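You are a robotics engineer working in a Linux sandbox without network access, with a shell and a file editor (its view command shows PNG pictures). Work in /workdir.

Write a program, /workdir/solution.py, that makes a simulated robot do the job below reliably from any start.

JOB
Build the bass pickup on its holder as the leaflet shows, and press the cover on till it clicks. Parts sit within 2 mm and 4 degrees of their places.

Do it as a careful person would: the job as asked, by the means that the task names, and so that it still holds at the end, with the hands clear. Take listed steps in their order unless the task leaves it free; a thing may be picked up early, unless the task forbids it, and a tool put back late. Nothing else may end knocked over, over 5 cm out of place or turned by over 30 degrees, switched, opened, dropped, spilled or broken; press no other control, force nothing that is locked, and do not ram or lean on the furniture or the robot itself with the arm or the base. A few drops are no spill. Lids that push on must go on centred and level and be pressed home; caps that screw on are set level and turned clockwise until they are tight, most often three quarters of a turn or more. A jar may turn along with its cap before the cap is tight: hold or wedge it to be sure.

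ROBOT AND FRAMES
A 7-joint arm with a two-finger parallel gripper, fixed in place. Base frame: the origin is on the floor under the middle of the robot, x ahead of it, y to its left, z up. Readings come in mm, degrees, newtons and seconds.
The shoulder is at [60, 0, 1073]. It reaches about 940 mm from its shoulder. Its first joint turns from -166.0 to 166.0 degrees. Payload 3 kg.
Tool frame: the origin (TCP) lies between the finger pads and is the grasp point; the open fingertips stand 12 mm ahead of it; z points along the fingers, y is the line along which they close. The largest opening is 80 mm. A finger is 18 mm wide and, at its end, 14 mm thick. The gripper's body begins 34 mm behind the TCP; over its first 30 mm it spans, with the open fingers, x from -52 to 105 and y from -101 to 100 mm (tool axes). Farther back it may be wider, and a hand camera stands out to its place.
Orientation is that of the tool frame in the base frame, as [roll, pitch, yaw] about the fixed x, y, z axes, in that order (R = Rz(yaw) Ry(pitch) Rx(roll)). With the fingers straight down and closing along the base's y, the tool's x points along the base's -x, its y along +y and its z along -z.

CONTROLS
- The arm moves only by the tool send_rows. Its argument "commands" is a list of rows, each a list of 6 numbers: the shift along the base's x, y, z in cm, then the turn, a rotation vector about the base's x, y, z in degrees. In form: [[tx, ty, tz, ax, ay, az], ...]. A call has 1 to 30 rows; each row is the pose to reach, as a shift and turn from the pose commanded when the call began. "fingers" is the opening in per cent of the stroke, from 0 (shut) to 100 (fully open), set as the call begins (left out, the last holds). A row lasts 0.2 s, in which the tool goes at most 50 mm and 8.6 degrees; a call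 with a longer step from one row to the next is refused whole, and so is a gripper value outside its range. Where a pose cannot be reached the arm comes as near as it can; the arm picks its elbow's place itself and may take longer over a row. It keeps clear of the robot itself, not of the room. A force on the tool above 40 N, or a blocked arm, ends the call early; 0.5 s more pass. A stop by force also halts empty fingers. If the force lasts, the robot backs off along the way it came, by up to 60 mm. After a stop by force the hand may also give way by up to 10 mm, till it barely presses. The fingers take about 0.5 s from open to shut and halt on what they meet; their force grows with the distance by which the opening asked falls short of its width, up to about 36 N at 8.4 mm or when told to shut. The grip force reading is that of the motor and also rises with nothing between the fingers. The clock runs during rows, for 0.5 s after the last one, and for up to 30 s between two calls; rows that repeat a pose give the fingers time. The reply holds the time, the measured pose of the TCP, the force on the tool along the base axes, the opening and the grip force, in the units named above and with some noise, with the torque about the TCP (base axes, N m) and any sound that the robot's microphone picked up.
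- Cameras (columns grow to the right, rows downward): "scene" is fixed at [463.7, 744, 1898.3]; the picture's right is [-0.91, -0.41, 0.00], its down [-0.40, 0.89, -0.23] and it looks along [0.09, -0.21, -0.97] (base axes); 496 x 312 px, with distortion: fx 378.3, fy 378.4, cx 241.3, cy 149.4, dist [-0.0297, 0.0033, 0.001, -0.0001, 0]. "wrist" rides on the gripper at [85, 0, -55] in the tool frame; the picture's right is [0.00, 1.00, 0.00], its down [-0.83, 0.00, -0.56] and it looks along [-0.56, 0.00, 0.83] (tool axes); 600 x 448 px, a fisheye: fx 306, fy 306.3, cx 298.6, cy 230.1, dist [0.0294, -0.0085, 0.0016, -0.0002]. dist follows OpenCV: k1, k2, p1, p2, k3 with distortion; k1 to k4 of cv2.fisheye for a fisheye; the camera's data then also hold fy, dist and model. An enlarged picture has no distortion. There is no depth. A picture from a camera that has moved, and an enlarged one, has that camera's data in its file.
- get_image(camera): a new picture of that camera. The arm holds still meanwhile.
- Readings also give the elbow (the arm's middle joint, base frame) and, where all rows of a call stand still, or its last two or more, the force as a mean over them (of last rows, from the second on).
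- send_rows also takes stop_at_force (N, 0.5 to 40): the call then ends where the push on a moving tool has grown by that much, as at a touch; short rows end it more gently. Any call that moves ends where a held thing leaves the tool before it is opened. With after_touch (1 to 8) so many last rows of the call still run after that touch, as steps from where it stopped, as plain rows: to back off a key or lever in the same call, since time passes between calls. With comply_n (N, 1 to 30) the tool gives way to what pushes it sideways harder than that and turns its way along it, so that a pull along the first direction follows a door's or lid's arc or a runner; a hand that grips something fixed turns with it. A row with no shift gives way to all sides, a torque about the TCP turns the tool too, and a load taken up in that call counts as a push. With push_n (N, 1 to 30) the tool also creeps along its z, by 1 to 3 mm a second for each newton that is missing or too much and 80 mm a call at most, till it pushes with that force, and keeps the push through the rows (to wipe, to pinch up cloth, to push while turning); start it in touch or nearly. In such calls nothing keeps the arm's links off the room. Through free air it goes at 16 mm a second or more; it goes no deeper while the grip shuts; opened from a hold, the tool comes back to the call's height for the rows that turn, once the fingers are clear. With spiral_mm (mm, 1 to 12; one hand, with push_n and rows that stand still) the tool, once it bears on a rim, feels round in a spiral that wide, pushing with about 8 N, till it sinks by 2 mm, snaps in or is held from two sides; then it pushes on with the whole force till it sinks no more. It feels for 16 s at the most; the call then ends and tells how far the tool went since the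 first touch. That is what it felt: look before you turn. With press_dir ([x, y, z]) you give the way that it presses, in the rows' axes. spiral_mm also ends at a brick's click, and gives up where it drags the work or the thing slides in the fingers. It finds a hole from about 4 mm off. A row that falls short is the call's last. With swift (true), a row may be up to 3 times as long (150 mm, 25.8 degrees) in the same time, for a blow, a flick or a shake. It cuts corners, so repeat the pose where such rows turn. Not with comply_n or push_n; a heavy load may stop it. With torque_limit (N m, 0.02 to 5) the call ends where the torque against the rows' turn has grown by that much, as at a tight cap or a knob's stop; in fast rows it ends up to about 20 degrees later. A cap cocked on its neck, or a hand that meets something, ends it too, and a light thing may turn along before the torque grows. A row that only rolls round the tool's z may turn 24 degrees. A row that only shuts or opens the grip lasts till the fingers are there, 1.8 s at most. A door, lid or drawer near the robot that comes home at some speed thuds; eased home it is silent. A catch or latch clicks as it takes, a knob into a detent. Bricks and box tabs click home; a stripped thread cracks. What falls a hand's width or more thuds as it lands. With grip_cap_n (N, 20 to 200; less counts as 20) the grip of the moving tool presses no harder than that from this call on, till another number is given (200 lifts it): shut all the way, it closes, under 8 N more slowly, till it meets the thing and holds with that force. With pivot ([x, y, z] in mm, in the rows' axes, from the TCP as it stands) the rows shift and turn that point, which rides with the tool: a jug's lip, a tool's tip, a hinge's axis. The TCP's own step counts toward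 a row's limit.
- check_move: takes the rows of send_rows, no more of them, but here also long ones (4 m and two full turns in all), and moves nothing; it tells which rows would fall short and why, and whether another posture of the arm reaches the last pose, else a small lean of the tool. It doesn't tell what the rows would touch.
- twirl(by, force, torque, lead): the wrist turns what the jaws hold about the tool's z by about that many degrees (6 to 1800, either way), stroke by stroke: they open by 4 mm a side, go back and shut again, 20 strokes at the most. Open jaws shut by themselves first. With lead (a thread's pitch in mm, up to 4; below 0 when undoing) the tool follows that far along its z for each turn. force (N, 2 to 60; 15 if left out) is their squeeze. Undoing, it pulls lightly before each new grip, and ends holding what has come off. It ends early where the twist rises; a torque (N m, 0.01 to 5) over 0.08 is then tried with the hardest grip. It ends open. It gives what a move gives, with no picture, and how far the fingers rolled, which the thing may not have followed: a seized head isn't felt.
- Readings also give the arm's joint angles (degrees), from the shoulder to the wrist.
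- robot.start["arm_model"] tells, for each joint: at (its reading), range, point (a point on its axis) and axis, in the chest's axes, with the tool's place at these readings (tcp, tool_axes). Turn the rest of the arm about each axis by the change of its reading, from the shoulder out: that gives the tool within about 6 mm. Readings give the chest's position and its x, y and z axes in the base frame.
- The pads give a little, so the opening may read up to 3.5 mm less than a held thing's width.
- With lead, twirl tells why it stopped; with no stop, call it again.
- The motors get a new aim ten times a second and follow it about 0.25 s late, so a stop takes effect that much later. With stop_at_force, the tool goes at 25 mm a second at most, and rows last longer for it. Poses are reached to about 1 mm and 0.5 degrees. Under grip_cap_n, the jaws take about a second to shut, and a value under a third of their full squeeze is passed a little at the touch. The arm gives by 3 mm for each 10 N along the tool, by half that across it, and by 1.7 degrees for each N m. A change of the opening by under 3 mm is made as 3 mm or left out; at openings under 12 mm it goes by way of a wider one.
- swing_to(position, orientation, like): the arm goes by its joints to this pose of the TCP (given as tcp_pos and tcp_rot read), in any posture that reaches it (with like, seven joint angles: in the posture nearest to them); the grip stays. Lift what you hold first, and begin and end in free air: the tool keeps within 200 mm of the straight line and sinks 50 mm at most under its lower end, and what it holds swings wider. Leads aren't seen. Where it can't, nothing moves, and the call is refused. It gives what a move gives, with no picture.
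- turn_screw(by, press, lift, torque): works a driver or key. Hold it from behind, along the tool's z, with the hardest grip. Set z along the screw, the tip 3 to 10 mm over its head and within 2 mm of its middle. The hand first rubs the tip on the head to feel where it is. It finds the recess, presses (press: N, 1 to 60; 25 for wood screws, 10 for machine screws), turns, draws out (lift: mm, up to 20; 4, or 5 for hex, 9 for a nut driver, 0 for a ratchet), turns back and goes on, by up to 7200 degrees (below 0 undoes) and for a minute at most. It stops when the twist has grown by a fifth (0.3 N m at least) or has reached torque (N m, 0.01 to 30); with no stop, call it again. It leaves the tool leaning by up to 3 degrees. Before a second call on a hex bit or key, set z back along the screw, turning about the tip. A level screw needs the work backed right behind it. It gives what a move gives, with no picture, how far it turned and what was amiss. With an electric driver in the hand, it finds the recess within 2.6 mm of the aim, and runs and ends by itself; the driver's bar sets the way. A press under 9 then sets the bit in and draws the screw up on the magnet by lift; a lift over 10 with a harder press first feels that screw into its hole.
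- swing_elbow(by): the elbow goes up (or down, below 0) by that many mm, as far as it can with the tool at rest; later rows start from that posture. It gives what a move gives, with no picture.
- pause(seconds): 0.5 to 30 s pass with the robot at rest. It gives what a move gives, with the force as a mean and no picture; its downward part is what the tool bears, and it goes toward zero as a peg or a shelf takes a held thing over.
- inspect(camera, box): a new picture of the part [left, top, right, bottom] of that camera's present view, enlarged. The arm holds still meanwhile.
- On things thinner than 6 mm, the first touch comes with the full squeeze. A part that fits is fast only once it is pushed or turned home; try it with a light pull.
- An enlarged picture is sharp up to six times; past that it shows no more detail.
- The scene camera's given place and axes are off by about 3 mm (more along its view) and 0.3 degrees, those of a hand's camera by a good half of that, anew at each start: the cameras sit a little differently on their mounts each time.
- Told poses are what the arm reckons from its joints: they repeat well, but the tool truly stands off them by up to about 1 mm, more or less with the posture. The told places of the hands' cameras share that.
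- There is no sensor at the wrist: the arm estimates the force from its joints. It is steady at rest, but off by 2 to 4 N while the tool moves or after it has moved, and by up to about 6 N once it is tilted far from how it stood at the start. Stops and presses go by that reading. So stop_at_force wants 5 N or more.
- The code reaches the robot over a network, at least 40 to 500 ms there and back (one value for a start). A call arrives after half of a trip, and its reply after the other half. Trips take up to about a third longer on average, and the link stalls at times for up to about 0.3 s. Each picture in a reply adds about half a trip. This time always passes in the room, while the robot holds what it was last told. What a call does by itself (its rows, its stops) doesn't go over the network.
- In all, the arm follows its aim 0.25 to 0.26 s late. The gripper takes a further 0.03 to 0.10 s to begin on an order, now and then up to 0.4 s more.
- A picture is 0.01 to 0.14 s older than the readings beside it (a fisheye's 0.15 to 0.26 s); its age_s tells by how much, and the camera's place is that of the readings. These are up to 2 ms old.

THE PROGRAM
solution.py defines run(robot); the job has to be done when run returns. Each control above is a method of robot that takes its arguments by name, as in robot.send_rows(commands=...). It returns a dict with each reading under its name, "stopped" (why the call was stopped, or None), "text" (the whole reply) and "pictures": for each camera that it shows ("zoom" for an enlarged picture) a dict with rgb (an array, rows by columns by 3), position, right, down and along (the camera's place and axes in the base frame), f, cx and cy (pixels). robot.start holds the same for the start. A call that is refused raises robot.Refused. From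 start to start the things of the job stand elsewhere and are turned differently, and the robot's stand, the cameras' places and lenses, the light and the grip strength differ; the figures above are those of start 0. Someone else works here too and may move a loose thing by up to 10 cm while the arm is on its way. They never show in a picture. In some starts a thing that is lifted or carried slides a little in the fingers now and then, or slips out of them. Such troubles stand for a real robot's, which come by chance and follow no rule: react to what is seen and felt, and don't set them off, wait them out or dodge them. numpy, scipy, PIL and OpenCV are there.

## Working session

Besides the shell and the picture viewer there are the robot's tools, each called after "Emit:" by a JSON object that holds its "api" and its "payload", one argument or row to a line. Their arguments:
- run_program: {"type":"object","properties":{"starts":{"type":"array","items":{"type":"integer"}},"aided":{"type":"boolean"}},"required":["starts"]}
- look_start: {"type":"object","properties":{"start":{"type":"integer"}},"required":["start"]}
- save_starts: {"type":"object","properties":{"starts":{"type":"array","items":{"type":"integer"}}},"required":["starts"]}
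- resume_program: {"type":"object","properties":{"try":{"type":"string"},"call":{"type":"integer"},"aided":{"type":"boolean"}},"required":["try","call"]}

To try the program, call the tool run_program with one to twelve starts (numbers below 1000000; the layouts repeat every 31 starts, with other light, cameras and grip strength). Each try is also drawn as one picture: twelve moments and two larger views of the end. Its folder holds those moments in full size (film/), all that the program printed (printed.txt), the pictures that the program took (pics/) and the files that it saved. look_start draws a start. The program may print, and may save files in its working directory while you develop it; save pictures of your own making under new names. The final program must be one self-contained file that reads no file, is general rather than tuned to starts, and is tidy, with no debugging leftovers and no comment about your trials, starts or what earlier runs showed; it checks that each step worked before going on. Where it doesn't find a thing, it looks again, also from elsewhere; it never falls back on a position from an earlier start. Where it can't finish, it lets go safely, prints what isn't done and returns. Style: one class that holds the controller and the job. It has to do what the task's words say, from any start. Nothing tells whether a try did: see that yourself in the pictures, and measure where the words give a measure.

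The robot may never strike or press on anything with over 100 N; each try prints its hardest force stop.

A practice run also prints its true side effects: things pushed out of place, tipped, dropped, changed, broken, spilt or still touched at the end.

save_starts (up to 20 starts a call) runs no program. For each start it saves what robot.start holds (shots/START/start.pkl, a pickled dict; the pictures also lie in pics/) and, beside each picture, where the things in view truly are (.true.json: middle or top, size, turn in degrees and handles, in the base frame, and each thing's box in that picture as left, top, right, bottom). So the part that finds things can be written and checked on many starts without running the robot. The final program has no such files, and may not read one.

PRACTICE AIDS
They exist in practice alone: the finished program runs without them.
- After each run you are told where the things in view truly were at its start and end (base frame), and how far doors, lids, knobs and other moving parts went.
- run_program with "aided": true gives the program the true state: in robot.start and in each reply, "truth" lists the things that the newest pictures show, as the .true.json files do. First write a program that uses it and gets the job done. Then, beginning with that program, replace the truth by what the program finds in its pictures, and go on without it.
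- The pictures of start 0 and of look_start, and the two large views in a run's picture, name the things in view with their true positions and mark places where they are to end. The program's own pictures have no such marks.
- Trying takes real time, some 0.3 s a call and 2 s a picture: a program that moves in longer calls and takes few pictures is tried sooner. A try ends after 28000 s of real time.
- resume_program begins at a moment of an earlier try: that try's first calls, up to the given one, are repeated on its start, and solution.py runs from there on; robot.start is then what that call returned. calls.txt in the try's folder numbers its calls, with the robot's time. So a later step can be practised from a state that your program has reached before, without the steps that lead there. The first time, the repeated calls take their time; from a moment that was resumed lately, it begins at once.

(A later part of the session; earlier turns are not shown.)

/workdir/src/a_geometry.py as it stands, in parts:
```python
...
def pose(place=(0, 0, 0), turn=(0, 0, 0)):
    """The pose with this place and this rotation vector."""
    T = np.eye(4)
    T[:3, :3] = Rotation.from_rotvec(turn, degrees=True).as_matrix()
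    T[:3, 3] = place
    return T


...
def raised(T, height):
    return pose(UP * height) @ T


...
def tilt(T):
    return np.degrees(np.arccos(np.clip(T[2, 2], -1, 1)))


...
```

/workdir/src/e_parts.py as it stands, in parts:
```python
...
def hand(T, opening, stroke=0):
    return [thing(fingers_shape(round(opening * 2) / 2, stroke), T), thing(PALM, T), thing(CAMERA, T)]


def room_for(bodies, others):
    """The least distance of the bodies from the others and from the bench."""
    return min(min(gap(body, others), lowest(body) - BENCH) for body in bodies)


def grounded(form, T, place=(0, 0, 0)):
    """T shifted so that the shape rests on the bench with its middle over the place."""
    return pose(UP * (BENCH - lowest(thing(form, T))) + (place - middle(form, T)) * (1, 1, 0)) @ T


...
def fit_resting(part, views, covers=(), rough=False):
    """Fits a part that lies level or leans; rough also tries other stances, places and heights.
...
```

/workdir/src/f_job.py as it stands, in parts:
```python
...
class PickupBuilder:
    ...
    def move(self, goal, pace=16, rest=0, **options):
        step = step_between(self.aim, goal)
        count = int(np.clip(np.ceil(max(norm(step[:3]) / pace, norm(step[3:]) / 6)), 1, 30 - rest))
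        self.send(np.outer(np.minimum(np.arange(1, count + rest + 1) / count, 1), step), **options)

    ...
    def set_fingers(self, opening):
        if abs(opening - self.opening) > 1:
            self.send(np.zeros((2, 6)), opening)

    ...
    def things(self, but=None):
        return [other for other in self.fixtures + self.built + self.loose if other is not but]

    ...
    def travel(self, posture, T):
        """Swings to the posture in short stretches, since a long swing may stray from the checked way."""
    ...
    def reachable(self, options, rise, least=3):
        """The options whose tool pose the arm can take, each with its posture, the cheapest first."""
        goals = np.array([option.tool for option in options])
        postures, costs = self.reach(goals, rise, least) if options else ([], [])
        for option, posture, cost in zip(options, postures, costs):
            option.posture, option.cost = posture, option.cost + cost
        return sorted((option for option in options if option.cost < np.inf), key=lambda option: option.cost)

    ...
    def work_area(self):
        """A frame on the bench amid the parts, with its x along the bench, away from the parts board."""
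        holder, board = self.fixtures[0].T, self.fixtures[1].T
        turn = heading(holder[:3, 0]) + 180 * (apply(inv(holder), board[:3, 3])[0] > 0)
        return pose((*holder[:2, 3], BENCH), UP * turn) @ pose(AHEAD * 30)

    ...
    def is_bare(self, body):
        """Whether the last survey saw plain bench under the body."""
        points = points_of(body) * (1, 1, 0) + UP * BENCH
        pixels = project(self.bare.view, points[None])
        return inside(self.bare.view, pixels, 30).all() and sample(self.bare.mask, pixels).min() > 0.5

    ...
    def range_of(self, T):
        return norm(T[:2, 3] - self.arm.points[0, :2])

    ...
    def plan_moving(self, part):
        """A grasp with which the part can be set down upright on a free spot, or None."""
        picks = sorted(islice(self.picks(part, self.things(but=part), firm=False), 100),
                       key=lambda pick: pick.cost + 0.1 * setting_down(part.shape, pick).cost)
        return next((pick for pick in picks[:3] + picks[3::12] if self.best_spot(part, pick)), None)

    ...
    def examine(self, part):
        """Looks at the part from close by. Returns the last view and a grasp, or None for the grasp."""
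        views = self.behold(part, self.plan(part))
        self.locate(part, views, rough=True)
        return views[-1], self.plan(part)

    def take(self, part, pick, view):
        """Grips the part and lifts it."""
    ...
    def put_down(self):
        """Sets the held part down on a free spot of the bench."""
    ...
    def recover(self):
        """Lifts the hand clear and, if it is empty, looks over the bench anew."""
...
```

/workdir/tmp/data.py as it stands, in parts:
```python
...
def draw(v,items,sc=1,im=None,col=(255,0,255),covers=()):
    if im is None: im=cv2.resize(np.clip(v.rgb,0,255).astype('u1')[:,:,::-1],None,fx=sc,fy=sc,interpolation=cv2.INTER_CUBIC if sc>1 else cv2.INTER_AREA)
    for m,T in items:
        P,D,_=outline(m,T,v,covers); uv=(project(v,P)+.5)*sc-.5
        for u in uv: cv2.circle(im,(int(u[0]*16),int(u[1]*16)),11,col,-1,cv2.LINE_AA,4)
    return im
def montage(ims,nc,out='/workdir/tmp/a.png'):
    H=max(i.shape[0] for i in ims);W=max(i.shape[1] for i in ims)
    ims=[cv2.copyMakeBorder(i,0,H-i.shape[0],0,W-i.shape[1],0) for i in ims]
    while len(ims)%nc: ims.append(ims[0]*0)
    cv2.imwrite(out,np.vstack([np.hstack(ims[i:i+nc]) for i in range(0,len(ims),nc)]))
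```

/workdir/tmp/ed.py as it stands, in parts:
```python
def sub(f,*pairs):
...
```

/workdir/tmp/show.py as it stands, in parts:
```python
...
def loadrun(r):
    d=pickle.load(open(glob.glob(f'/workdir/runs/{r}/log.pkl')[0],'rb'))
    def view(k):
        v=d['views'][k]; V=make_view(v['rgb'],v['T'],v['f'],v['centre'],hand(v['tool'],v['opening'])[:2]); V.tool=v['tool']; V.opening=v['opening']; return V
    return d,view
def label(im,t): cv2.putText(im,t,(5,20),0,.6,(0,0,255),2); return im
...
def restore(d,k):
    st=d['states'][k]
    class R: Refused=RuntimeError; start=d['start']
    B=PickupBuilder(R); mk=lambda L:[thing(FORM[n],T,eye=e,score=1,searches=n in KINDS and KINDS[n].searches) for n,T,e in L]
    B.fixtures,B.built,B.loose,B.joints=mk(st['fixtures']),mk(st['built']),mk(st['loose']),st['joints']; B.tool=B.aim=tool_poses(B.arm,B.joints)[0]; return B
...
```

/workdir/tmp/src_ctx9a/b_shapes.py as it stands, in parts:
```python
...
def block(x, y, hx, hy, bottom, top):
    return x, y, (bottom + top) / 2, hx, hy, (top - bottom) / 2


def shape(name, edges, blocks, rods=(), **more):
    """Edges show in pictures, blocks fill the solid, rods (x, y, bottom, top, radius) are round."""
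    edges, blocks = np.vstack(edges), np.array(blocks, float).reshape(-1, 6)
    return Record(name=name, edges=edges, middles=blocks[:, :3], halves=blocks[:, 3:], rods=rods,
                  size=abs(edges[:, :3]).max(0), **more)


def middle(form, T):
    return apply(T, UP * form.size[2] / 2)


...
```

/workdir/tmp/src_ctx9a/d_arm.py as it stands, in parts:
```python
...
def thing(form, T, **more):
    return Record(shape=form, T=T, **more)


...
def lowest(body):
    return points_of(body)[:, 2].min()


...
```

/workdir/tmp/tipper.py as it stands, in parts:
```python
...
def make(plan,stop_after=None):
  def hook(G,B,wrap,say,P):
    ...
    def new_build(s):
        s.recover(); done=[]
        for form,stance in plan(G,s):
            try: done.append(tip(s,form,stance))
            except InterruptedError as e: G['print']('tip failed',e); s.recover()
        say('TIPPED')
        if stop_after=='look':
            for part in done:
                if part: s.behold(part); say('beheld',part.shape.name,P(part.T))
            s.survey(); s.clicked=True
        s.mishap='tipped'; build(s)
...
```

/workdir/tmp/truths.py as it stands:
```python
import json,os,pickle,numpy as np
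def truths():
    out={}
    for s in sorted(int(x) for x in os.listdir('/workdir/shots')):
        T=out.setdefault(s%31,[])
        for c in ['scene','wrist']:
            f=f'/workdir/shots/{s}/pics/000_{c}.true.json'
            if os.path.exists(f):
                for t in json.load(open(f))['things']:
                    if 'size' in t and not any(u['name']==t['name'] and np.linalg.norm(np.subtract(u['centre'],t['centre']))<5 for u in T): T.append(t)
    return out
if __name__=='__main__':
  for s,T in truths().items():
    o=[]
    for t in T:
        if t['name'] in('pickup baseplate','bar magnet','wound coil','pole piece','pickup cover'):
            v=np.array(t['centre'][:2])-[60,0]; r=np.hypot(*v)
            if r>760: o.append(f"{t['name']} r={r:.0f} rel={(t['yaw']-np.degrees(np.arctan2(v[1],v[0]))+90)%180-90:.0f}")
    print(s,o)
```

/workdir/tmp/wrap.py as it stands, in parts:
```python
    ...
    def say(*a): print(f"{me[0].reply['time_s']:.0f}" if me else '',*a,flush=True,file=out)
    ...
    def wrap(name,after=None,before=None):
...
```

```bash
cd /workdir; cat tmp/data.py
```

```text
import sys,pickle,glob,json,time,os
sys.path.insert(0,'/workdir/tmp')
for f in sorted(glob.glob('/workdir/src/[a-f]_*.py')): exec(compile(open(f).read(),f,'exec'))
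from truths import truths
NAMES={'pickup baseplate':'baseplate','bar magnet':'magnet','wound coil':'coil','pole piece':'pole piece','pickup cover':'cover','leaflet':'leaflet','pickup parts board':'parts board'}
def toview(z):
    T=np.eye(4); T[:3,:3]=Rotation.from_matrix(np.array([z['right'],z['down'],z['along']]).T).as_matrix(); T[:3,3]=z['position']
    return make_view(z['rgb'],T,z['f'],(z['cx'],z['cy']))
_T=truths()
def load(s):
    L=pickle.load(open(glob.glob(f'/workdir/runs/01[123]_start{s}/log.pkl')[0],'rb')); T=list(_T[s])
    for l in L:
        for t in l[2]['truth'] or []:
            if 'size' in t and not any(u['name']==t['name'] and norm(np.subtract(u['centre'],t['centre']))<5 for u in T): T.append(t)
    return L,[dict(t,name=NAMES[t['name']]) for t in T if t['name'] in NAMES]
def draw(v,items,sc=1,im=None,col=(255,0,255),covers=()):
    if im is None: im=cv2.resize(np.clip(v.rgb,0,255).astype('u1')[:,:,::-1],None,fx=sc,fy=sc,interpolation=cv2.INTER_CUBIC if sc>1 else cv2.INTER_AREA)
    for m,T in items:
        P,D,_=outline(m,T,v,covers); uv=(project(v,P)+.5)*sc-.5
        for u in uv: cv2.circle(im,(int(u[0]*16),int(u[1]*16)),11,col,-1,cv2.LINE_AA,4)
    return im
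def montage(ims,nc,out='/workdir/tmp/a.png'):
    H=max(i.shape[0] for i in ims);W=max(i.shape[1] for i in ims)
    ims=[cv2.copyMakeBorder(i,0,H-i.shape[0],0,W-i.shape[1],0) for i in ims]
    while len(ims)%nc: ims.append(ims[0]*0)
    cv2.imwrite(out,np.vstack([np.hstack(ims[i:i+nc]) for i in range(0,len(ims),nc)]))
```

```bash
cd /workdir/tmp; cat > t24.py <<'EOF'
from show import *
import itertools
cases=[('042_start218',31,'wound coil'),('042_start220',30,'wound coil'),('042_start227',30,'wound coil')]
for r in ('042_start218','042_start220','042_start227'):
    d,view=loadrun(r)
    print(r,len(d['views']))
    for k in range(len(d['views'])-11,len(d['views'])):
        v=d['views'][k]
        print(k,round(v['time']),round(v['f']),[(t['name'][-8:],np.round(t['centre']).tolist(),t.get('turn')) for t in v['truth'] or [] if t['name'] in('wound coil','pickup cover','pickup baseplate')])
EOF
python3 t24.py
```

```text
042_start218 36
25 286 401 [('aseplate', [805.0, -150.0, 947.0], None), ('und coil', [802.0, -36.0, 912.0], None), ('up cover', [713.0, -86.0, 912.0], None)]
26 297 512 [('aseplate', [805.0, -149.0, 908.0], None), ('und coil', [802.0, -36.0, 912.0], None), ('up cover', [713.0, -86.0, 912.0], None)]
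27 299 520 [('aseplate', [805.0, -149.0, 908.0], None), ('und coil', [802.0, -36.0, 912.0], None), ('up cover', [713.0, -86.0, 912.0], None)]
28 323 407 [('aseplate', [805.0, -149.0, 908.0], None), ('und coil', [802.0, -36.0, 912.0], None), ('up cover', [713.0, -86.0, 912.0], None)]
29 335 654 [('aseplate', [805.0, -150.0, 908.0], None), ('und coil', [802.0, -36.0, 912.0], None), ('up cover', [713.0, -86.0, 912.0], None)]
30 337 657 [('aseplate', [805.0, -150.0, 908.0], None), ('und coil', [802.0, -36.0, 912.0], None), ('up cover', [713.0, -86.0, 912.0], None)]
31 341 371 [('aseplate', [805.0, -150.0, 908.0], None), ('und coil', [802.0, -36.0, 912.0], None), ('up cover', [713.0, -86.0, 912.0], None)]
32 342 492 [('aseplate', [805.0, -150.0, 908.0], None), ('und coil', [802.0, -36.0, 912.0], None), ('up cover', [713.0, -86.0, 912.0], None)]
33 344 636 [('aseplate', [805.0, -150.0, 908.0], None), ('und coil', [802.0, -36.0, 912.0], None), ('up cover', [713.0, -86.0, 912.0], None)]
34 345 661 [('aseplate', [805.0, -150.0, 908.0], None), ('und coil', [802.0, -36.0, 912.0], None), ('up cover', [713.0, -86.0, 912.0], None)]
35 357 408 [('aseplate', [805.0, -150.0, 908.0], None), ('und coil', [802.0, -36.0, 912.0], None), ('up cover', [713.0, -86.0, 912.0], None)]
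042_start220 34
23 286 500 [('aseplate', [592.0, 514.0, 908.0], None), ('und coil', [663.0, 373.0, 912.0], None), ('up cover', [749.0, 432.0, 912.0], None)]
24 313 467 [('aseplate', [592.0, 514.0, 908.0], None), ('und coil', [663.0, 373.0, 912.0], None), ('up cover', [749.0, 432.0, 912.0], None)]
25 327 457 [('aseplate', [602.0, 467.0, 998.0], None), ('und coil', [663.0, 373.0, 912.0], None), ('up cover', [749.0, 432.0, 912.0], None)]
26 347 656 [('aseplate', [561.0, 495.0, 908.0], None), ('und coil', [709.0, 456.0, 912.0], None), ('up cover', [749.0, 432.0, 912.0], None)]
27 350 655 [('aseplate', [561.0, 495.0, 908.0], None), ('und coil', [709.0, 456.0, 912.0], None), ('up cover', [749.0, 432.0, 912.0], None)]
28 354 564 [('aseplate', [561.0, 495.0, 908.0], None), ('und coil', [709.0, 456.0, 912.0], None), ('up cover', [749.0, 432.0, 912.0], None)]
29 357 559 [('aseplate', [561.0, 495.0, 908.0], None), ('und coil', [709.0, 456.0, 912.0], None), ('up cover', [749.0, 432.0, 912.0], None)]
30 363 373 [('aseplate', [561.0, 495.0, 908.0], None), ('und coil', [709.0, 456.0, 912.0], None), ('up cover', [749.0, 432.0, 912.0], None)]
31 364 660 [('aseplate', [561.0, 495.0, 908.0], None), ('und coil', [709.0, 456.0, 912.0], None), ('up cover', [749.0, 432.0, 912.0], None)]
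32 366 640 [('aseplate', [561.0, 495.0, 908.0], None), ('und coil', [709.0, 456.0, 912.0], None), ('up cover', [749.0, 432.0, 912.0], None)]
33 367 494 [('aseplate', [561.0, 495.0, 908.0], None), ('und coil', [709.0, 456.0, 912.0], None), ('up cover', [749.0, 432.0, 912.0], None)]
042_start227 34
23 264 652 [('aseplate', [572.0, 419.0, 908.0], None), ('und coil', [407.0, 483.0, 912.0], None), ('up cover', [385.0, 374.0, 915.0], None)]
24 265 650 [('aseplate', [572.0, 419.0, 908.0], None), ('und coil', [407.0, 483.0, 912.0], None), ('up cover', [385.0, 374.0, 915.0], None)]
25 266 560 [('aseplate', [572.0, 419.0, 908.0], None), ('und coil', [407.0, 483.0, 912.0], None), ('up cover', [385.0, 374.0, 915.0], None)]
26 279 602 [('aseplate', [572.0, 419.0, 908.0], None), ('und coil', [407.0, 483.0, 912.0], None), ('up cover', [385.0, 374.0, 915.0], None)]
27 281 604 [('aseplate', [572.0, 419.0, 908.0], None), ('und coil', [407.0, 483.0, 912.0], None), ('up cover', [385.0, 374.0, 915.0], None)]
28 284 687 [('aseplate', [572.0, 419.0, 908.0], None), ('und coil', [407.0, 483.0, 912.0], None), ('up cover', [385.0, 374.0, 915.0], None)]
29 286 698 [('aseplate', [572.0, 419.0, 908.0], None), ('und coil', [407.0, 483.0, 912.0], None), ('up cover', [385.0, 374.0, 915.0], None)]
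30 290 372 [('aseplate', [572.0, 419.0, 908.0], None), ('und coil', [407.0, 483.0, 912.0], None), ('up cover', [385.0, 374.0, 915.0], None)]
31 291 497 [('aseplate', [572.0, 419.0, 908.0], None), ('und coil', [407.0, 483.0, 912.0], None), ('up cover', [385.0, 374.0, 915.0], None)]
32 292 643 [('aseplate', [572.0, 419.0, 908.0], None), ('und coil', [407.0, 483.0, 912.0], None), ('up cover', [385.0, 374.0, 915.0], None)]
33 293 661 [('aseplate', [572.0, 419.0, 908.0], None), ('und coil', [407.0, 483.0, 912.0], None), ('up cover', [385.0, 374.0, 915.0], None)]
```

```bash
cd /workdir/tmp; cat > t24.py <<'EOF'
from show import *
cv2.setNumThreads(1)
cases=[('042_start218',(29,30),COIL,'wound coil'),('042_start218',(26,27),COVER,'pickup cover'),('042_start220',(28,29),PLATE,'pickup baseplate'),('042_start227',(26,27),COVER,'pickup cover'),('042_start227',(28,29),COIL,'wound coil'),('042_start227',(26,27),PLATE,'pickup baseplate')]
ims=[]
for r,ks,form,name in cases:
    d,view=loadrun(r); B=restore(d,len(d['states'])-1)
    part=next(p for p in B.loose if p.shape is form); kind=KINDS[form.name]
    part.searches=kind.searches+[(s,1.2,4,3) for s in kind.tumbles]
    views=[view(k) for k in ks]
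    c=time.time(); res=fit_resting(part,views,B.things(but=part),True)
    t=[t for t in d['views'][ks[-1]]['truth'] if t['name']==name][0]
    print(r,form.name,'score %.2f'%res.score,'tilt %.0f'%tilt(res.T),'err',(middle(form,res.T)-t['centre']).round(1),'%.0fs'%(time.time()-c))
    ims.append(label(draw(views[-1],[(form,res.T)],0.8),form.name))
montage(ims,3)
EOF
python3 t24.py
```

```text
042_start218 coil score 0.52 tilt 90 err [ 0.   0.1 -1.2] 22s
042_start218 cover score 0.79 tilt 180 err [-0.7  0.4 -1. ] 18s
042_start220 baseplate score 0.63 tilt 2 err [-0.2  0.1 -0.1] 26s
042_start227 cover score 0.52 tilt 90 err [1.4 4.8 3.1] 27s
042_start227 coil score 0.55 tilt 90 err [ 0.1  0.5 -1.4] 22s
042_start227 baseplate score 0.00 tilt 0 err [0.2 2.2 0.1] 1s
```

View /workdir/tmp/a.png

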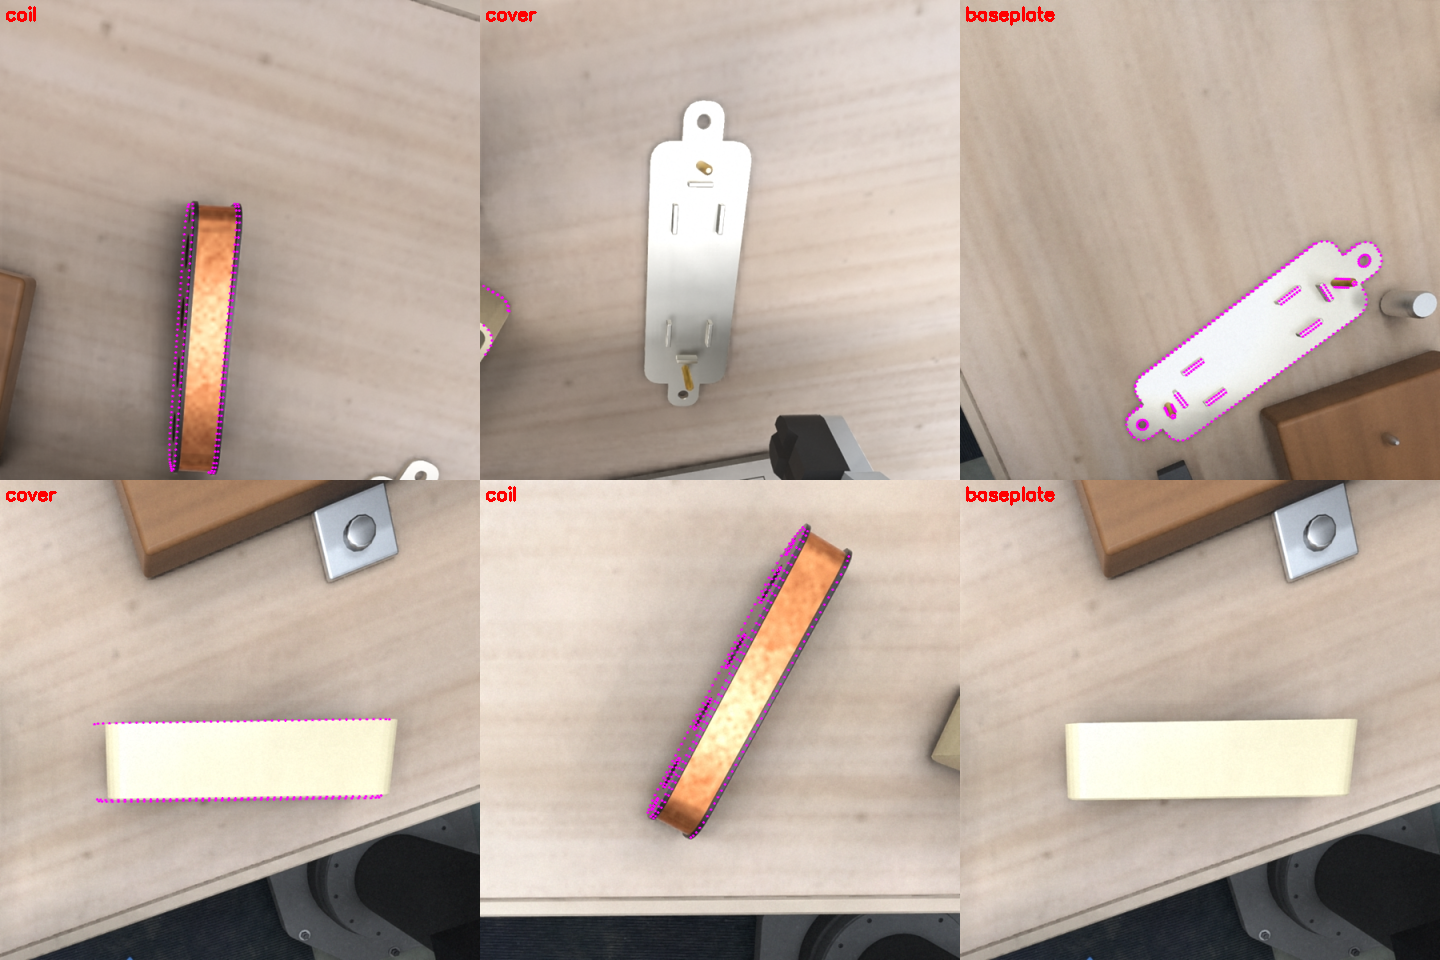

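```bash
cd /workdir/tmp; cat ed.py; python3 - <<'EOF'
from ed import sub
sub('b_shapes', '''    return shape("cover", edges, [block(0, 0, 41, 15.4, 0, 22.8), block(0, 0, 46, 10.5, 0, 22.8)])''',
'''    corners = [(39.45 * s, 8.85 * t, 0, 22.8, 6.55) for s, t in product(SIDES, SIDES)]
    return shape("cover", edges, [block(0, 0, 41, 15.4, 0, 22.8), block(0, 0, 46, 10.5, 0, 22.8)], corners)''')
sub('f_job','''        if self.held and self.opening < self.held.pick.way.least:''','''        if self.held and (self.opening < self.held.pick.way.least or "left the tool" in (reply["stopped"] or "")):''')
EOF
python3 t24.py; cat t12.py | head -50
```

```text
def sub(f,*pairs):
    p='/workdir/src/'+f+'.py'; s=open(p).read()
    for a,b in zip(pairs[::2],pairs[1::2]):
        if isinstance(a,tuple):
            assert s.count(a[0])==1,(f,a[0],s.count(a[0])); i=s.index(a[0]); j=s.index(a[1],i+1); s=s[:i]+b+s[j:]
        else:
            assert s.count(a)==1,(f,a,s.count(a)); s=s.replace(a,b)
    open(p,'w').write(s)
042_start218 coil score 0.52 tilt 90 err [ 0.   0.1 -1.2] 21s
042_start218 cover score 0.76 tilt 180 err [-0.6  0.4 -0.9] 26s
042_start220 baseplate score 0.63 tilt 2 err [-0.2  0.1 -0.1] 27s
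042_start227 cover score 0.68 tilt 90 err [0.1 1.5 0.2] 36s
042_start227 coil score 0.55 tilt 90 err [ 0.1  0.5 -1.4] 21s
042_start227 baseplate score 0.00 tilt 0 err [0.2 2.2 0.1] 1s
from show import *
from multiprocessing import Pool
cv2.setNumThreads(1)
NM={'baseplate':'pickup baseplate','magnet':'bar magnet','coil':'wound coil','pole piece':'pole piece','cover':'pickup cover'}
def cases(run):
    d,view=loadrun(run); return [(run,i) for i,f in enumerate(d['log']) if f.get('rough') and f['name'] in sys.argv[1].split(',')]
def one(c):
    run,i=c; d,view=loadrun(run); f=d['log'][i]; form=FORM[f['name']]; vs=[view(k) for k in f['views']]
    covers=[thing(FORM[n],T) for n,T in f['covers']]; part=thing(form,f['start'],eye=f['eye']); t=time.process_time()
    r=fit_resting(part,vs,covers,True)
    C=[np.array(t_['centre']) for t_ in d['views'][f['views'][-1]]['truth'] or [] if t_['name']==NM[form.name] and 'centre' in t_]
    e=lambda T:min([norm(middle(form,T)-x) for x in C],default=99)
    return c,form.name,f['score'],e(f['T']),r.score,e(r.T),tilt(r.T),e(f['start']),time.process_time()-t
if __name__=='__main__':
    cs=sum([cases(os.path.basename(r)) for pat in sys.argv[2:] for r in sorted(glob.glob(f'/workdir/runs/{pat}'))],[]); R=[]
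    for r in Pool(2).imap(one,cs):
        R.append(r)
        if r[3]>2.9 or r[5]>2.9 or r[4]<KINDS[r[1]].sure: print(r[0],r[1],'old %.2f e%.1f new %.2f e%.1f t%.0f start%.0f %.0fs'%r[2:],flush=True)
    print(len(R),'mean time',np.mean([r[-1] for r in R]))
```

```bash
cd /workdir/tmp; sed -i "s/part=thing(form,f\['start'\],eye=f\['eye'\])/part=thing(form,f['start'],eye=f['eye'],searches=KINDS[form.name].searches)/" t12.py; nproc; timeout 560 python3 t12.py cover '036_*' '037_*'
```

```text
2
33 mean time 26.203281620272723
```

```bash
cd /workdir/tmp; cat > dropper.py <<'EOF'
# dev hook: drops parts aslant before the job, so that they tip over
import numpy as np
def make(plan):
  def hook(G,B,wrap,say,P):
    globals().update({k:v for k,v in G.items() if not k.startswith('__')})
    def drop(s,form,mode):
        part=max((p for p in s.loose if p.shape is form),key=lambda p:p.score)
        view,_=s.examine(part)
        picks=list(islice(s.picks(part,s.things(but=part),True),150))
        if not picks:
            s.take(part,s.plan_moving(part),view); s.put_down(); view,_=s.examine(part)
            picks=list(islice(s.picks(part,s.things(but=part),True),150))
        pitch=lambda p:np.degrees(np.arctan2(p.grasp[2,0],-p.grasp[2,2]))
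        pick=min(picks,key=lambda p:p.cost+(0.1*pitch(p) if mode=='over' else 0))
        s.take(part,pick,view)
        area,others,opts=s.work_area()@pose(UP*-BENCH),s.things(),[]
        tools=[DOWN@pose(turn=LEFT*(pitch(pick)+a)) for a in (108,115)] if mode=='over' else [pose(turn=AHEAD*r)@DOWN@pose(turn=LEFT*pitch(pick)) for r in (62,-62)]
        for tool in tools:
            T=grounded(form,tool@inv(part.in_hand)); T=raised(T,max(8,8-room_for(hand(T@inv(part.in_hand),80),[])))
            low=min(lowest(b) for b in hand(T@inv(part.in_hand),80)); T=raised(T,max(0,BENCH+12-low))
            for x,y,turn in product(range(-100,181,28),range(-100,101,25),range(0,360,40)):
                spot=area@pose((x,y,0),UP*turn); body=thing(form,spot@grounded(form,np.eye(4)))
                if s.is_bare(body) and (room:=gap(body,others,40))>15:
                    opts.append(Record(tool=spot@T@inv(part.in_hand),cost=0.004*s.range_of(spot)-0.1*room))
        for o in s.reachable(opts,0,15):
            if room_for(hand(o.tool,80),others)>10 and abs(o.posture[5])>25:
                try: s.travel(o.posture,o.tool)
                except InterruptedError as e: G['print']('no way',e); continue
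                s.held=None; s.fallen.add(form.name); s.set_fingers(80); s.move(raised(s.aim,60),pace=10); G['print']('dropped',form.name,mode); break
        else: G['print']('cannot drop')
        s.recover()
    build=B.build
    def new_build(s):
        s.recover()
        for form,mode in plan(G,s):
            try: drop(s,form,mode)
            except InterruptedError as e: G['print']('tip failed',e); s.recover()
        say('TIPPED'); build(s)
    B.build=new_build
  return hook
EOF
cat > /workdir/solution.py <<'EOF'
import sys
sys.path.insert(0, '/workdir/tmp')
import wrap, dropper
def plan(G,s):
    odd=int(s.robot.start['tcp_pos'][0]*10)%2
    return [(G['PLATE'],'over'),(G['COIL'],'side'),(G['COVER'],'over' if s.fixtures[0].T[0,3]>540 else 'side')]
def run(robot): wrap.run(robot,dropper.make(plan))
EOF
```

```text
(no output)
```

Emit:
{"api": "run_program", "payload": {
  "starts": [218,220,227,223],
  "aided": true
}}

```text
start 218: the program ran to its end; ended at 1004 s after 501 calls; force stops 0; side effects: none; picture: runs/043_start218/film.png
truly, at the start (base frame, mm): pickup baseplate middle [640.0, 168.0, 925.0], turned -4.0 degrees; bar magnet middle [718.0, 121.0, 903.0], turned 47.0 degrees; wound coil middle [762.0, 94.0, 907.0], turned -104.0 degrees; pole piece middle [593.0, -8.0, 909.0], turned -99.0 degrees; pole piece middle [602.0, 47.0, 909.0], turned 61.0 degrees; pole piece middle [619.0, 25.0, 909.0], turned 66.0 degrees; pole piece middle [679.0, -14.0, 909.0], turned -52.0 degrees; pickup cover middle [779.0, -94.0, 912.0], turned 146.0 degrees; leaflet middle [542.0, -162.0, 1033.0], turned 138.0 degrees
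truly, at the end (base frame, mm): pickup baseplate middle [691.0, 33.0, 930.0], turned 135.0 degrees; wound coil middle [692.0, 33.0, 937.0], turned -45.0 degrees; pole piece middle [672.0, 53.0, 940.0], turned -64.0 degrees; pole piece middle [685.0, 40.0, 940.0], turned -30.0 degrees; pole piece middle [699.0, 26.0, 940.0], turned 125.0 degrees; pole piece middle [712.0, 13.0, 940.0], turned -143.0 degrees; pickup cover middle [691.0, 33.0, 936.0], turned 135.0 degrees; pickup parts board middle [578.0, 142.0, 908.0], turned 130.0 degrees; leaflet middle [542.0, -162.0, 1033.0], turned 138.0 degrees; blue bar clamp handle middle [790.0, 142.0, 747.0], turned to -0.0 degrees (shut 0.0, open 360.0); blue bar clamp pad middle [858.0, 74.0, 747.0], slid to -0.0 (shut 0.0, open 25.0); blue bar clamp jaw middle [831.0, 102.0, 734.0], slid to 0.0 (shut 0.0, open 420.0); fret spacing card middle [954.0, -246.0, 902.0], turned 73.0 degrees; blue bar clamp middle [919.0, 14.0, 734.0], turned 135.0 degrees; grey bar clamp handle middle [783.0, 163.0, 608.0], turned to 0.0 degrees (shut 0.0, open 360.0); grey bar clamp pad middle [851.0, 96.0, 608.0], slid to 0.0 (shut 0.0, open 25.0)
truly, parts that move: blue bar clamp handle turns from 0 (shut) to 360 (open) degrees: -0 at the start, -0 to -0 on the way, -0 at the end; blue bar clamp pad slides from 0 (shut) to 25 (open) mm: -0 at the start, -0 to -0 on the way, -0 at the end; blue bar clamp jaw slides from 0 (shut) to 420 (open) mm: 0 at the start, 0 to 0 on the way, 0 at the end; grey bar clamp handle turns from 0 (shut) to 360 (open) degrees: 0 at the start, 0 to 0 on the way, 0 at the end; grey bar clamp jaw slides from 0 (shut) to 420 (open) mm: 0 at the start, 0 to 0 on the way, 0 at the end; grey bar clamp pad slides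 from 0 (shut) to 25 (open) mm: 0 at the start, 0 to 0 on the way, 0 at the end; outer handscrew handle turns from 0 (shut) to 360 (open) degrees: -0 at the start, -0 to -0 on the way, -0 at the end; handscrew jaw turns from -12 (shut) to 38 (open) degrees: -0 at the start, -0 to -0 on the way, -0 at the end
85 dropped baseplate over
156 dropped coil side
235 cannot drop
237 put_down cover
300 put_down baseplate
354 put_down baseplate
421 Trying again: the part slipped out of the fingers.
450 Trying again: the baseplate cannot be reached.
1001 The pickup is built, and its cover has clicked home.
1004 built 8 real 1642s cpu 447s views 94

start 220: the program ran to its end; ended at 2238 s after 949 calls; force stops 0; side effects: pu cover on the floor; picture: runs/043_start220/film.png
truly, at the start (base frame, mm): pickup baseplate middle [311.0, 563.0, 919.0], turned 24.0 degrees; bar magnet middle [492.0, 537.0, 903.0], turned -176.0 degrees; wound coil middle [622.0, 491.0, 907.0], turned -22.0 degrees; pole piece middle [616.0, 403.0, 909.0], turned -10.0 degrees; pole piece middle [558.0, 438.0, 909.0], turned -63.0 degrees; pole piece middle [413.0, 328.0, 909.0], turned 110.0 degrees; pole piece middle [472.0, 343.0, 909.0], turned 115.0 degrees; pickup cover middle [723.0, 366.0, 912.0], turned 172.0 degrees; pickup parts board middle [326.0, 468.0, 908.0], turned -174.0 degrees; leaflet middle [455.0, 208.0, 1033.0], turned 180.0 degrees
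truly, at the end (base frame, mm): pickup baseplate middle [465.0, 462.0, 930.0], turned 0.0 degrees; wound coil middle [464.0, 462.0, 937.0], turned 0.0 degrees; pole piece middle [493.0, 463.0, 940.0], turned 7.0 degrees; pole piece middle [474.0, 462.0, 940.0], turned -76.0 degrees; pole piece middle [455.0, 462.0, 940.0], turned 173.0 degrees; pole piece middle [436.0, 463.0, 940.0], turned 153.0 degrees; pickup parts board middle [326.0, 468.0, 908.0], turned -174.0 degrees; leaflet middle [455.0, 208.0, 1033.0], turned 180.0 degrees; blue bar clamp handle middle [459.0, 609.0, 747.0], turned to -0.0 degrees (shut 0.0, open 360.0); blue bar clamp jaw middle [515.0, 609.0, 734.0], slid to 0.0 (shut 0.0, open 420.0); blue bar clamp pad middle [554.0, 609.0, 747.0], slid to -0.0 (shut 0.0, open 25.0); grey bar clamp handle middle [439.0, 619.0, 608.0], turned to 0.0 degrees (shut 0.0, open 360.0); grey bar clamp pad middle [534.0, 619.0, 608.0], slid to 0.0 (shut 0.0, open 25.0); grey bar clamp jaw middle [495.0, 619.0, 594.0], slid to 0.0 (shut 0.0, open 420.0); blue bar clamp middle [640.0, 609.0, 734.0], turned 180.0 degrees; fret spacing card middle [849.0, 451.0, 902.0], turned 118.0 degrees
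truly, parts that move: blue bar clamp handle turns from 0 (shut) to 360 (open) degrees: -0 at the start, -0 to -0 on the way, -0 at the end; blue bar clamp pad slides from 0 (shut) to 25 (open) mm: -0 at the start, -0 to -0 on the way, -0 at the end; blue bar clamp jaw slides from 0 (shut) to 420 (open) mm: 0 at the start, 0 to 0 on the way, 0 at the end; grey bar clamp handle turns from 0 (shut) to 360 (open) degrees: 0 at the start, 0 to 0 on the way, 0 at the end; grey bar clamp jaw slides from 0 (shut) to 420 (open) mm: 0 at the start, 0 to 0 on the way, 0 at the end; grey bar clamp pad slides from 0 (shut) to 25 (open) mm: 0 at the start, 0 to 0 on the way, 0 at the end; outer handscrew handle turns from 0 (shut) to 360 (open) degrees: -0 at the start, -0 to -0 on the way, -0 at the end; handscrew jaw turns from -12 (shut) to 38 (open) degrees: -0 at the start, -0 to -0 on the way, -0 at the end
69 cannot drop
127 dropped coil side
206 dropped cover side
708 put_down cover
774 put_down cover
843 Trying again: the cover is not where it was.
925 Trying again: the fingers missed the cover.
998 put_down cover
1067 put_down cover
1097 Trying again: the cover is not where it was.
1191 Trying again: the cover is not where it was.
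1265 Trying again: the fingers missed the cover.
1335 Trying again: the fingers missed the cover.
1402 Trying again: the cover is not where it was.
1476 Trying again: the fingers missed the cover.
1550 Trying again: the cover is not where it was.
1575 Trying again: the arm cannot take the planned posture.
1597 drag [ 60.2 -66.9   0. ] p 15 r20 room 50
1717 Trying again: the fingers missed the cover.
1747 Trying again: the cover is not where it was.
1853 Trying again: the fingers missed the cover.
1878 Trying again: the arm cannot take the planned posture.
1905 Trying again: the cover cannot be reached.
2019 Trying again: the fingers missed the cover.
2089 Trying again: the fingers missed the cover.
2164 Trying again: the cover is not where it was.
2232 Trying again: the cover is not where it was.
2232 Giving up: the cover is not where it was. Not done: seat the cover, press the cover home.
2238 built 7 real 3854s cpu 1456s views 208

start 227: the program ran to its end; ended at 2184 s after 980 calls; force stops 0; side effects: none; picture: runs/043_start227/film.png
truly, at the start (base frame, mm): pickup baseplate middle [571.0, 236.0, 908.0], turned -168.0 degrees; bar magnet middle [415.0, 173.0, 919.0], turned 52.0 degrees; wound coil middle [476.0, 573.0, 907.0], turned 87.0 degrees; pole piece middle [579.0, 370.0, 909.0], turned -158.0 degrees; pole piece middle [605.0, 335.0, 909.0], turned -73.0 degrees; pole piece middle [490.0, 484.0, 909.0], turned -7.0 degrees; pole piece middle [568.0, 340.0, 909.0], turned -104.0 degrees; pickup cover middle [402.0, 343.0, 912.0], turned 72.0 degrees; pickup parts board middle [488.0, 165.0, 908.0], turned -90.0 degrees; leaflet middle [742.0, 305.0, 1033.0], turned -90.0 degrees
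truly, at the end (base frame, mm): pickup baseplate middle [488.0, 315.0, 930.0], turned 90.0 degrees; pickup cover middle [389.0, 500.0, 912.0], turned 89.0 degrees; blue bar clamp pad middle [341.0, 404.0, 747.0], slid to -0.0 (shut 0.0, open 25.0); blue bar clamp jaw middle [340.0, 365.0, 734.0], slid to 0.0 (shut 0.0, open 420.0); pickup parts board middle [489.0, 165.0, 908.0], turned -90.0 degrees; blue bar clamp handle middle [341.0, 308.0, 747.0], turned to -0.0 degrees (shut 0.0, open 360.0); fret spacing card middle [499.0, 698.0, 902.0], turned -152.0 degrees; blue bar clamp middle [340.0, 490.0, 734.0], turned -90.0 degrees; leaflet middle [742.0, 305.0, 1033.0], turned -90.0 degrees; outer handscrew handle middle [677.0, 695.0, 926.0], turned to -0.0 degrees (shut 0.0, open 360.0); grey bar clamp pad middle [331.0, 384.0, 608.0], slid to 0.0 (shut 0.0, open 25.0); grey bar clamp handle middle [331.0, 288.0, 608.0], turned to 0.0 degrees (shut 0.0, open 360.0); grey bar clamp jaw middle [330.0, 345.0, 594.0], slid to 0.0 (shut 0.0, open 420.0); blue pencil middle [546.0, 807.0, 906.0], turned -162.0 degrees; blue masking tape roll middle [651.0, 772.0, 971.0], turned -90.0 degrees
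truly, parts that move: outer handscrew handle turns from 0 (shut) to 360 (open) degrees: -0 at the start, -0 to -0 on the way, -0 at the end; blue bar clamp handle turns from 0 (shut) to 360 (open) degrees: -0 at the start, -0 to -0 on the way, -0 at the end; blue bar clamp jaw slides from 0 (shut) to 420 (open) mm: 0 at the start, 0 to 0 on the way, 0 at the end; blue bar clamp pad slides from 0 (shut) to 25 (open) mm: -0 at the start, -0 to -0 on the way, -0 at the end; grey bar clamp handle turns from 0 (shut) to 360 (open) degrees: 0 at the start, 0 to 0 on the way, 0 at the end; grey bar clamp jaw slides from 0 (shut) to 420 (open) mm: 0 at the start, 0 to 0 on the way, 0 at the end; grey bar clamp pad slides from 0 (shut) to 25 (open) mm: 0 at the start, 0 to 0 on the way, 0 at the end; handscrew jaw turns from -12 (shut) to 38 (open) degrees: -0 at the start, -0 to -0 on the way, -0 at the end
74 dropped baseplate over
137 dropped coil side
212 dropped cover side
652 put_down cover
724 put_down cover
792 Trying again: the fingers missed the cover.
860 put_down cover
884 drag [ 27.8 -85.6   0. ] p 15 r20 room 50
988 put_down cover
1052 Trying again: the cover is not where it was.
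1120 put_down cover
1181 Trying again: the cover is not where it was.
1249 put_down cover
1316 Trying again: the fingers missed the cover.
1384 put_down cover
1408 Trying again: the cover is not where it was.
1502 put_down cover
1566 Trying again: the cover is not where it was.
1638 put_down cover
1698 Trying again: the cover is not where it was.
1764 put_down cover
1833 Trying again: the fingers missed the cover.
1901 put_down cover
1926 drag [ 27.8 -85.6   0. ] p 15 r20 room 50
2031 put_down cover
2100 Trying again: the fingers missed the cover.
2168 put_down cover
2183 Giving up: the next part does not go into its seat. Not done: seat the cover, press the cover home.
2184 built 7 real 3911s cpu 1487s views 196

start 223: the program ran to its end; ended at 95 s after 49 calls; force stops 0; side effects: none; picture: runs/043_start223/film.png
truly, at the start (base frame, mm): pickup baseplate middle [280.0, 672.0, 925.0], turned -83.0 degrees; bar magnet middle [507.0, 542.0, 903.0], turned 144.0 degrees; wound coil middle [618.0, 542.0, 907.0], turned 142.0 degrees; pole piece middle [374.0, 706.0, 909.0], turned -65.0 degrees; pole piece middle [412.0, 687.0, 905.0], turned 1.0 degrees; pole piece middle [261.0, 520.0, 909.0], turned -137.0 degrees; pole piece middle [361.0, 555.0, 909.0], turned -153.0 degrees; pickup cover middle [600.0, 690.0, 912.0], turned 138.0 degrees; leaflet middle [405.0, 358.0, 1033.0], turned 180.0 degrees; pickup parts board middle [266.0, 635.0, 908.0], turned -173.0 degrees
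truly, at the end (base frame, mm): pickup baseplate middle [279.0, 672.0, 925.0], turned -83.0 degrees; bar magnet middle [507.0, 542.0, 903.0], turned 144.0 degrees; wound coil middle [618.0, 542.0, 907.0], turned 142.0 degrees; pole piece middle [412.0, 687.0, 905.0], turned 1.0 degrees; pickup cover middle [600.0, 690.0, 912.0], turned 138.0 degrees; leaflet middle [405.0, 358.0, 1033.0], turned 180.0 degrees; fret spacing card middle [799.0, 601.0, 902.0], turned 118.0 degrees; outer handscrew handle middle [795.0, 423.0, 926.0], turned to -0.0 degrees (shut 0.0, open 360.0); pickup parts board middle [266.0, 635.0, 908.0], turned -173.0 degrees; blue bar clamp pad middle [505.0, 759.0, 747.0], slid to -0.0 (shut 0.0, open 25.0); blue bar clamp jaw middle [465.0, 759.0, 734.0], slid to 0.0 (shut 0.0, open 420.0); blue masking tape roll middle [872.0, 448.0, 971.0], turned 180.0 degrees; blue bar clamp handle middle [409.0, 759.0, 747.0], turned to -0.0 degrees (shut 0.0, open 360.0); handscrew jaw middle [876.0, 430.0, 925.0], turned to -0.0 degrees (shut -12.0, open 38.0); blue bar clamp middle [590.0, 759.0, 734.0], turned 180.0 degrees; blue pencil middle [907.0, 554.0, 906.0], turned 108.0 degrees
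truly, parts that move: blue bar clamp handle turns from 0 (shut) to 360 (open) degrees: -0 at the start, -0 to -0 on the way, -0 at the end; blue bar clamp jaw slides from 0 (shut) to 420 (open) mm: 0 at the start, 0 to 0 on the way, 0 at the end; blue bar clamp pad slides from 0 (shut) to 25 (open) mm: -0 at the start, -0 to -0 on the way, -0 at the end; grey bar clamp handle turns from 0 (shut) to 360 (open) degrees: 0 at the start, 0 to 0 on the way, 0 at the end; grey bar clamp jaw slides from 0 (shut) to 420 (open) mm: 0 at the start, 0 to 0 on the way, 0 at the end; grey bar clamp pad slides from 0 (shut) to 25 (open) mm: 0 at the start, 0 to 0 on the way, 0 at the end; outer handscrew handle turns from 0 (shut) to 360 (open) degrees: -0 at the start, -0 to -0 on the way, -0 at the end; handscrew jaw turns from -12 (shut) to 38 (open) degrees: -0 at the start, -0 to -0 on the way, -0 at the end
82 cannot drop
wn(); view,_=s.examine(part)
    ~~~~~~^^^^^^^^^^^^^^^^^^^^^^^^^^^^^^^
  File "/workdir/tmp/wrap.py", line 21, in g
    r=f(self,*a,**k)
  File "program.py", line 1424, in take
    part.T, part.pick = pick.T, pick
                        ^^^^^^
AttributeError: 'NoneType' object has no attribute 'T'

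94 built 0 real 181s cpu 49s views 12
```

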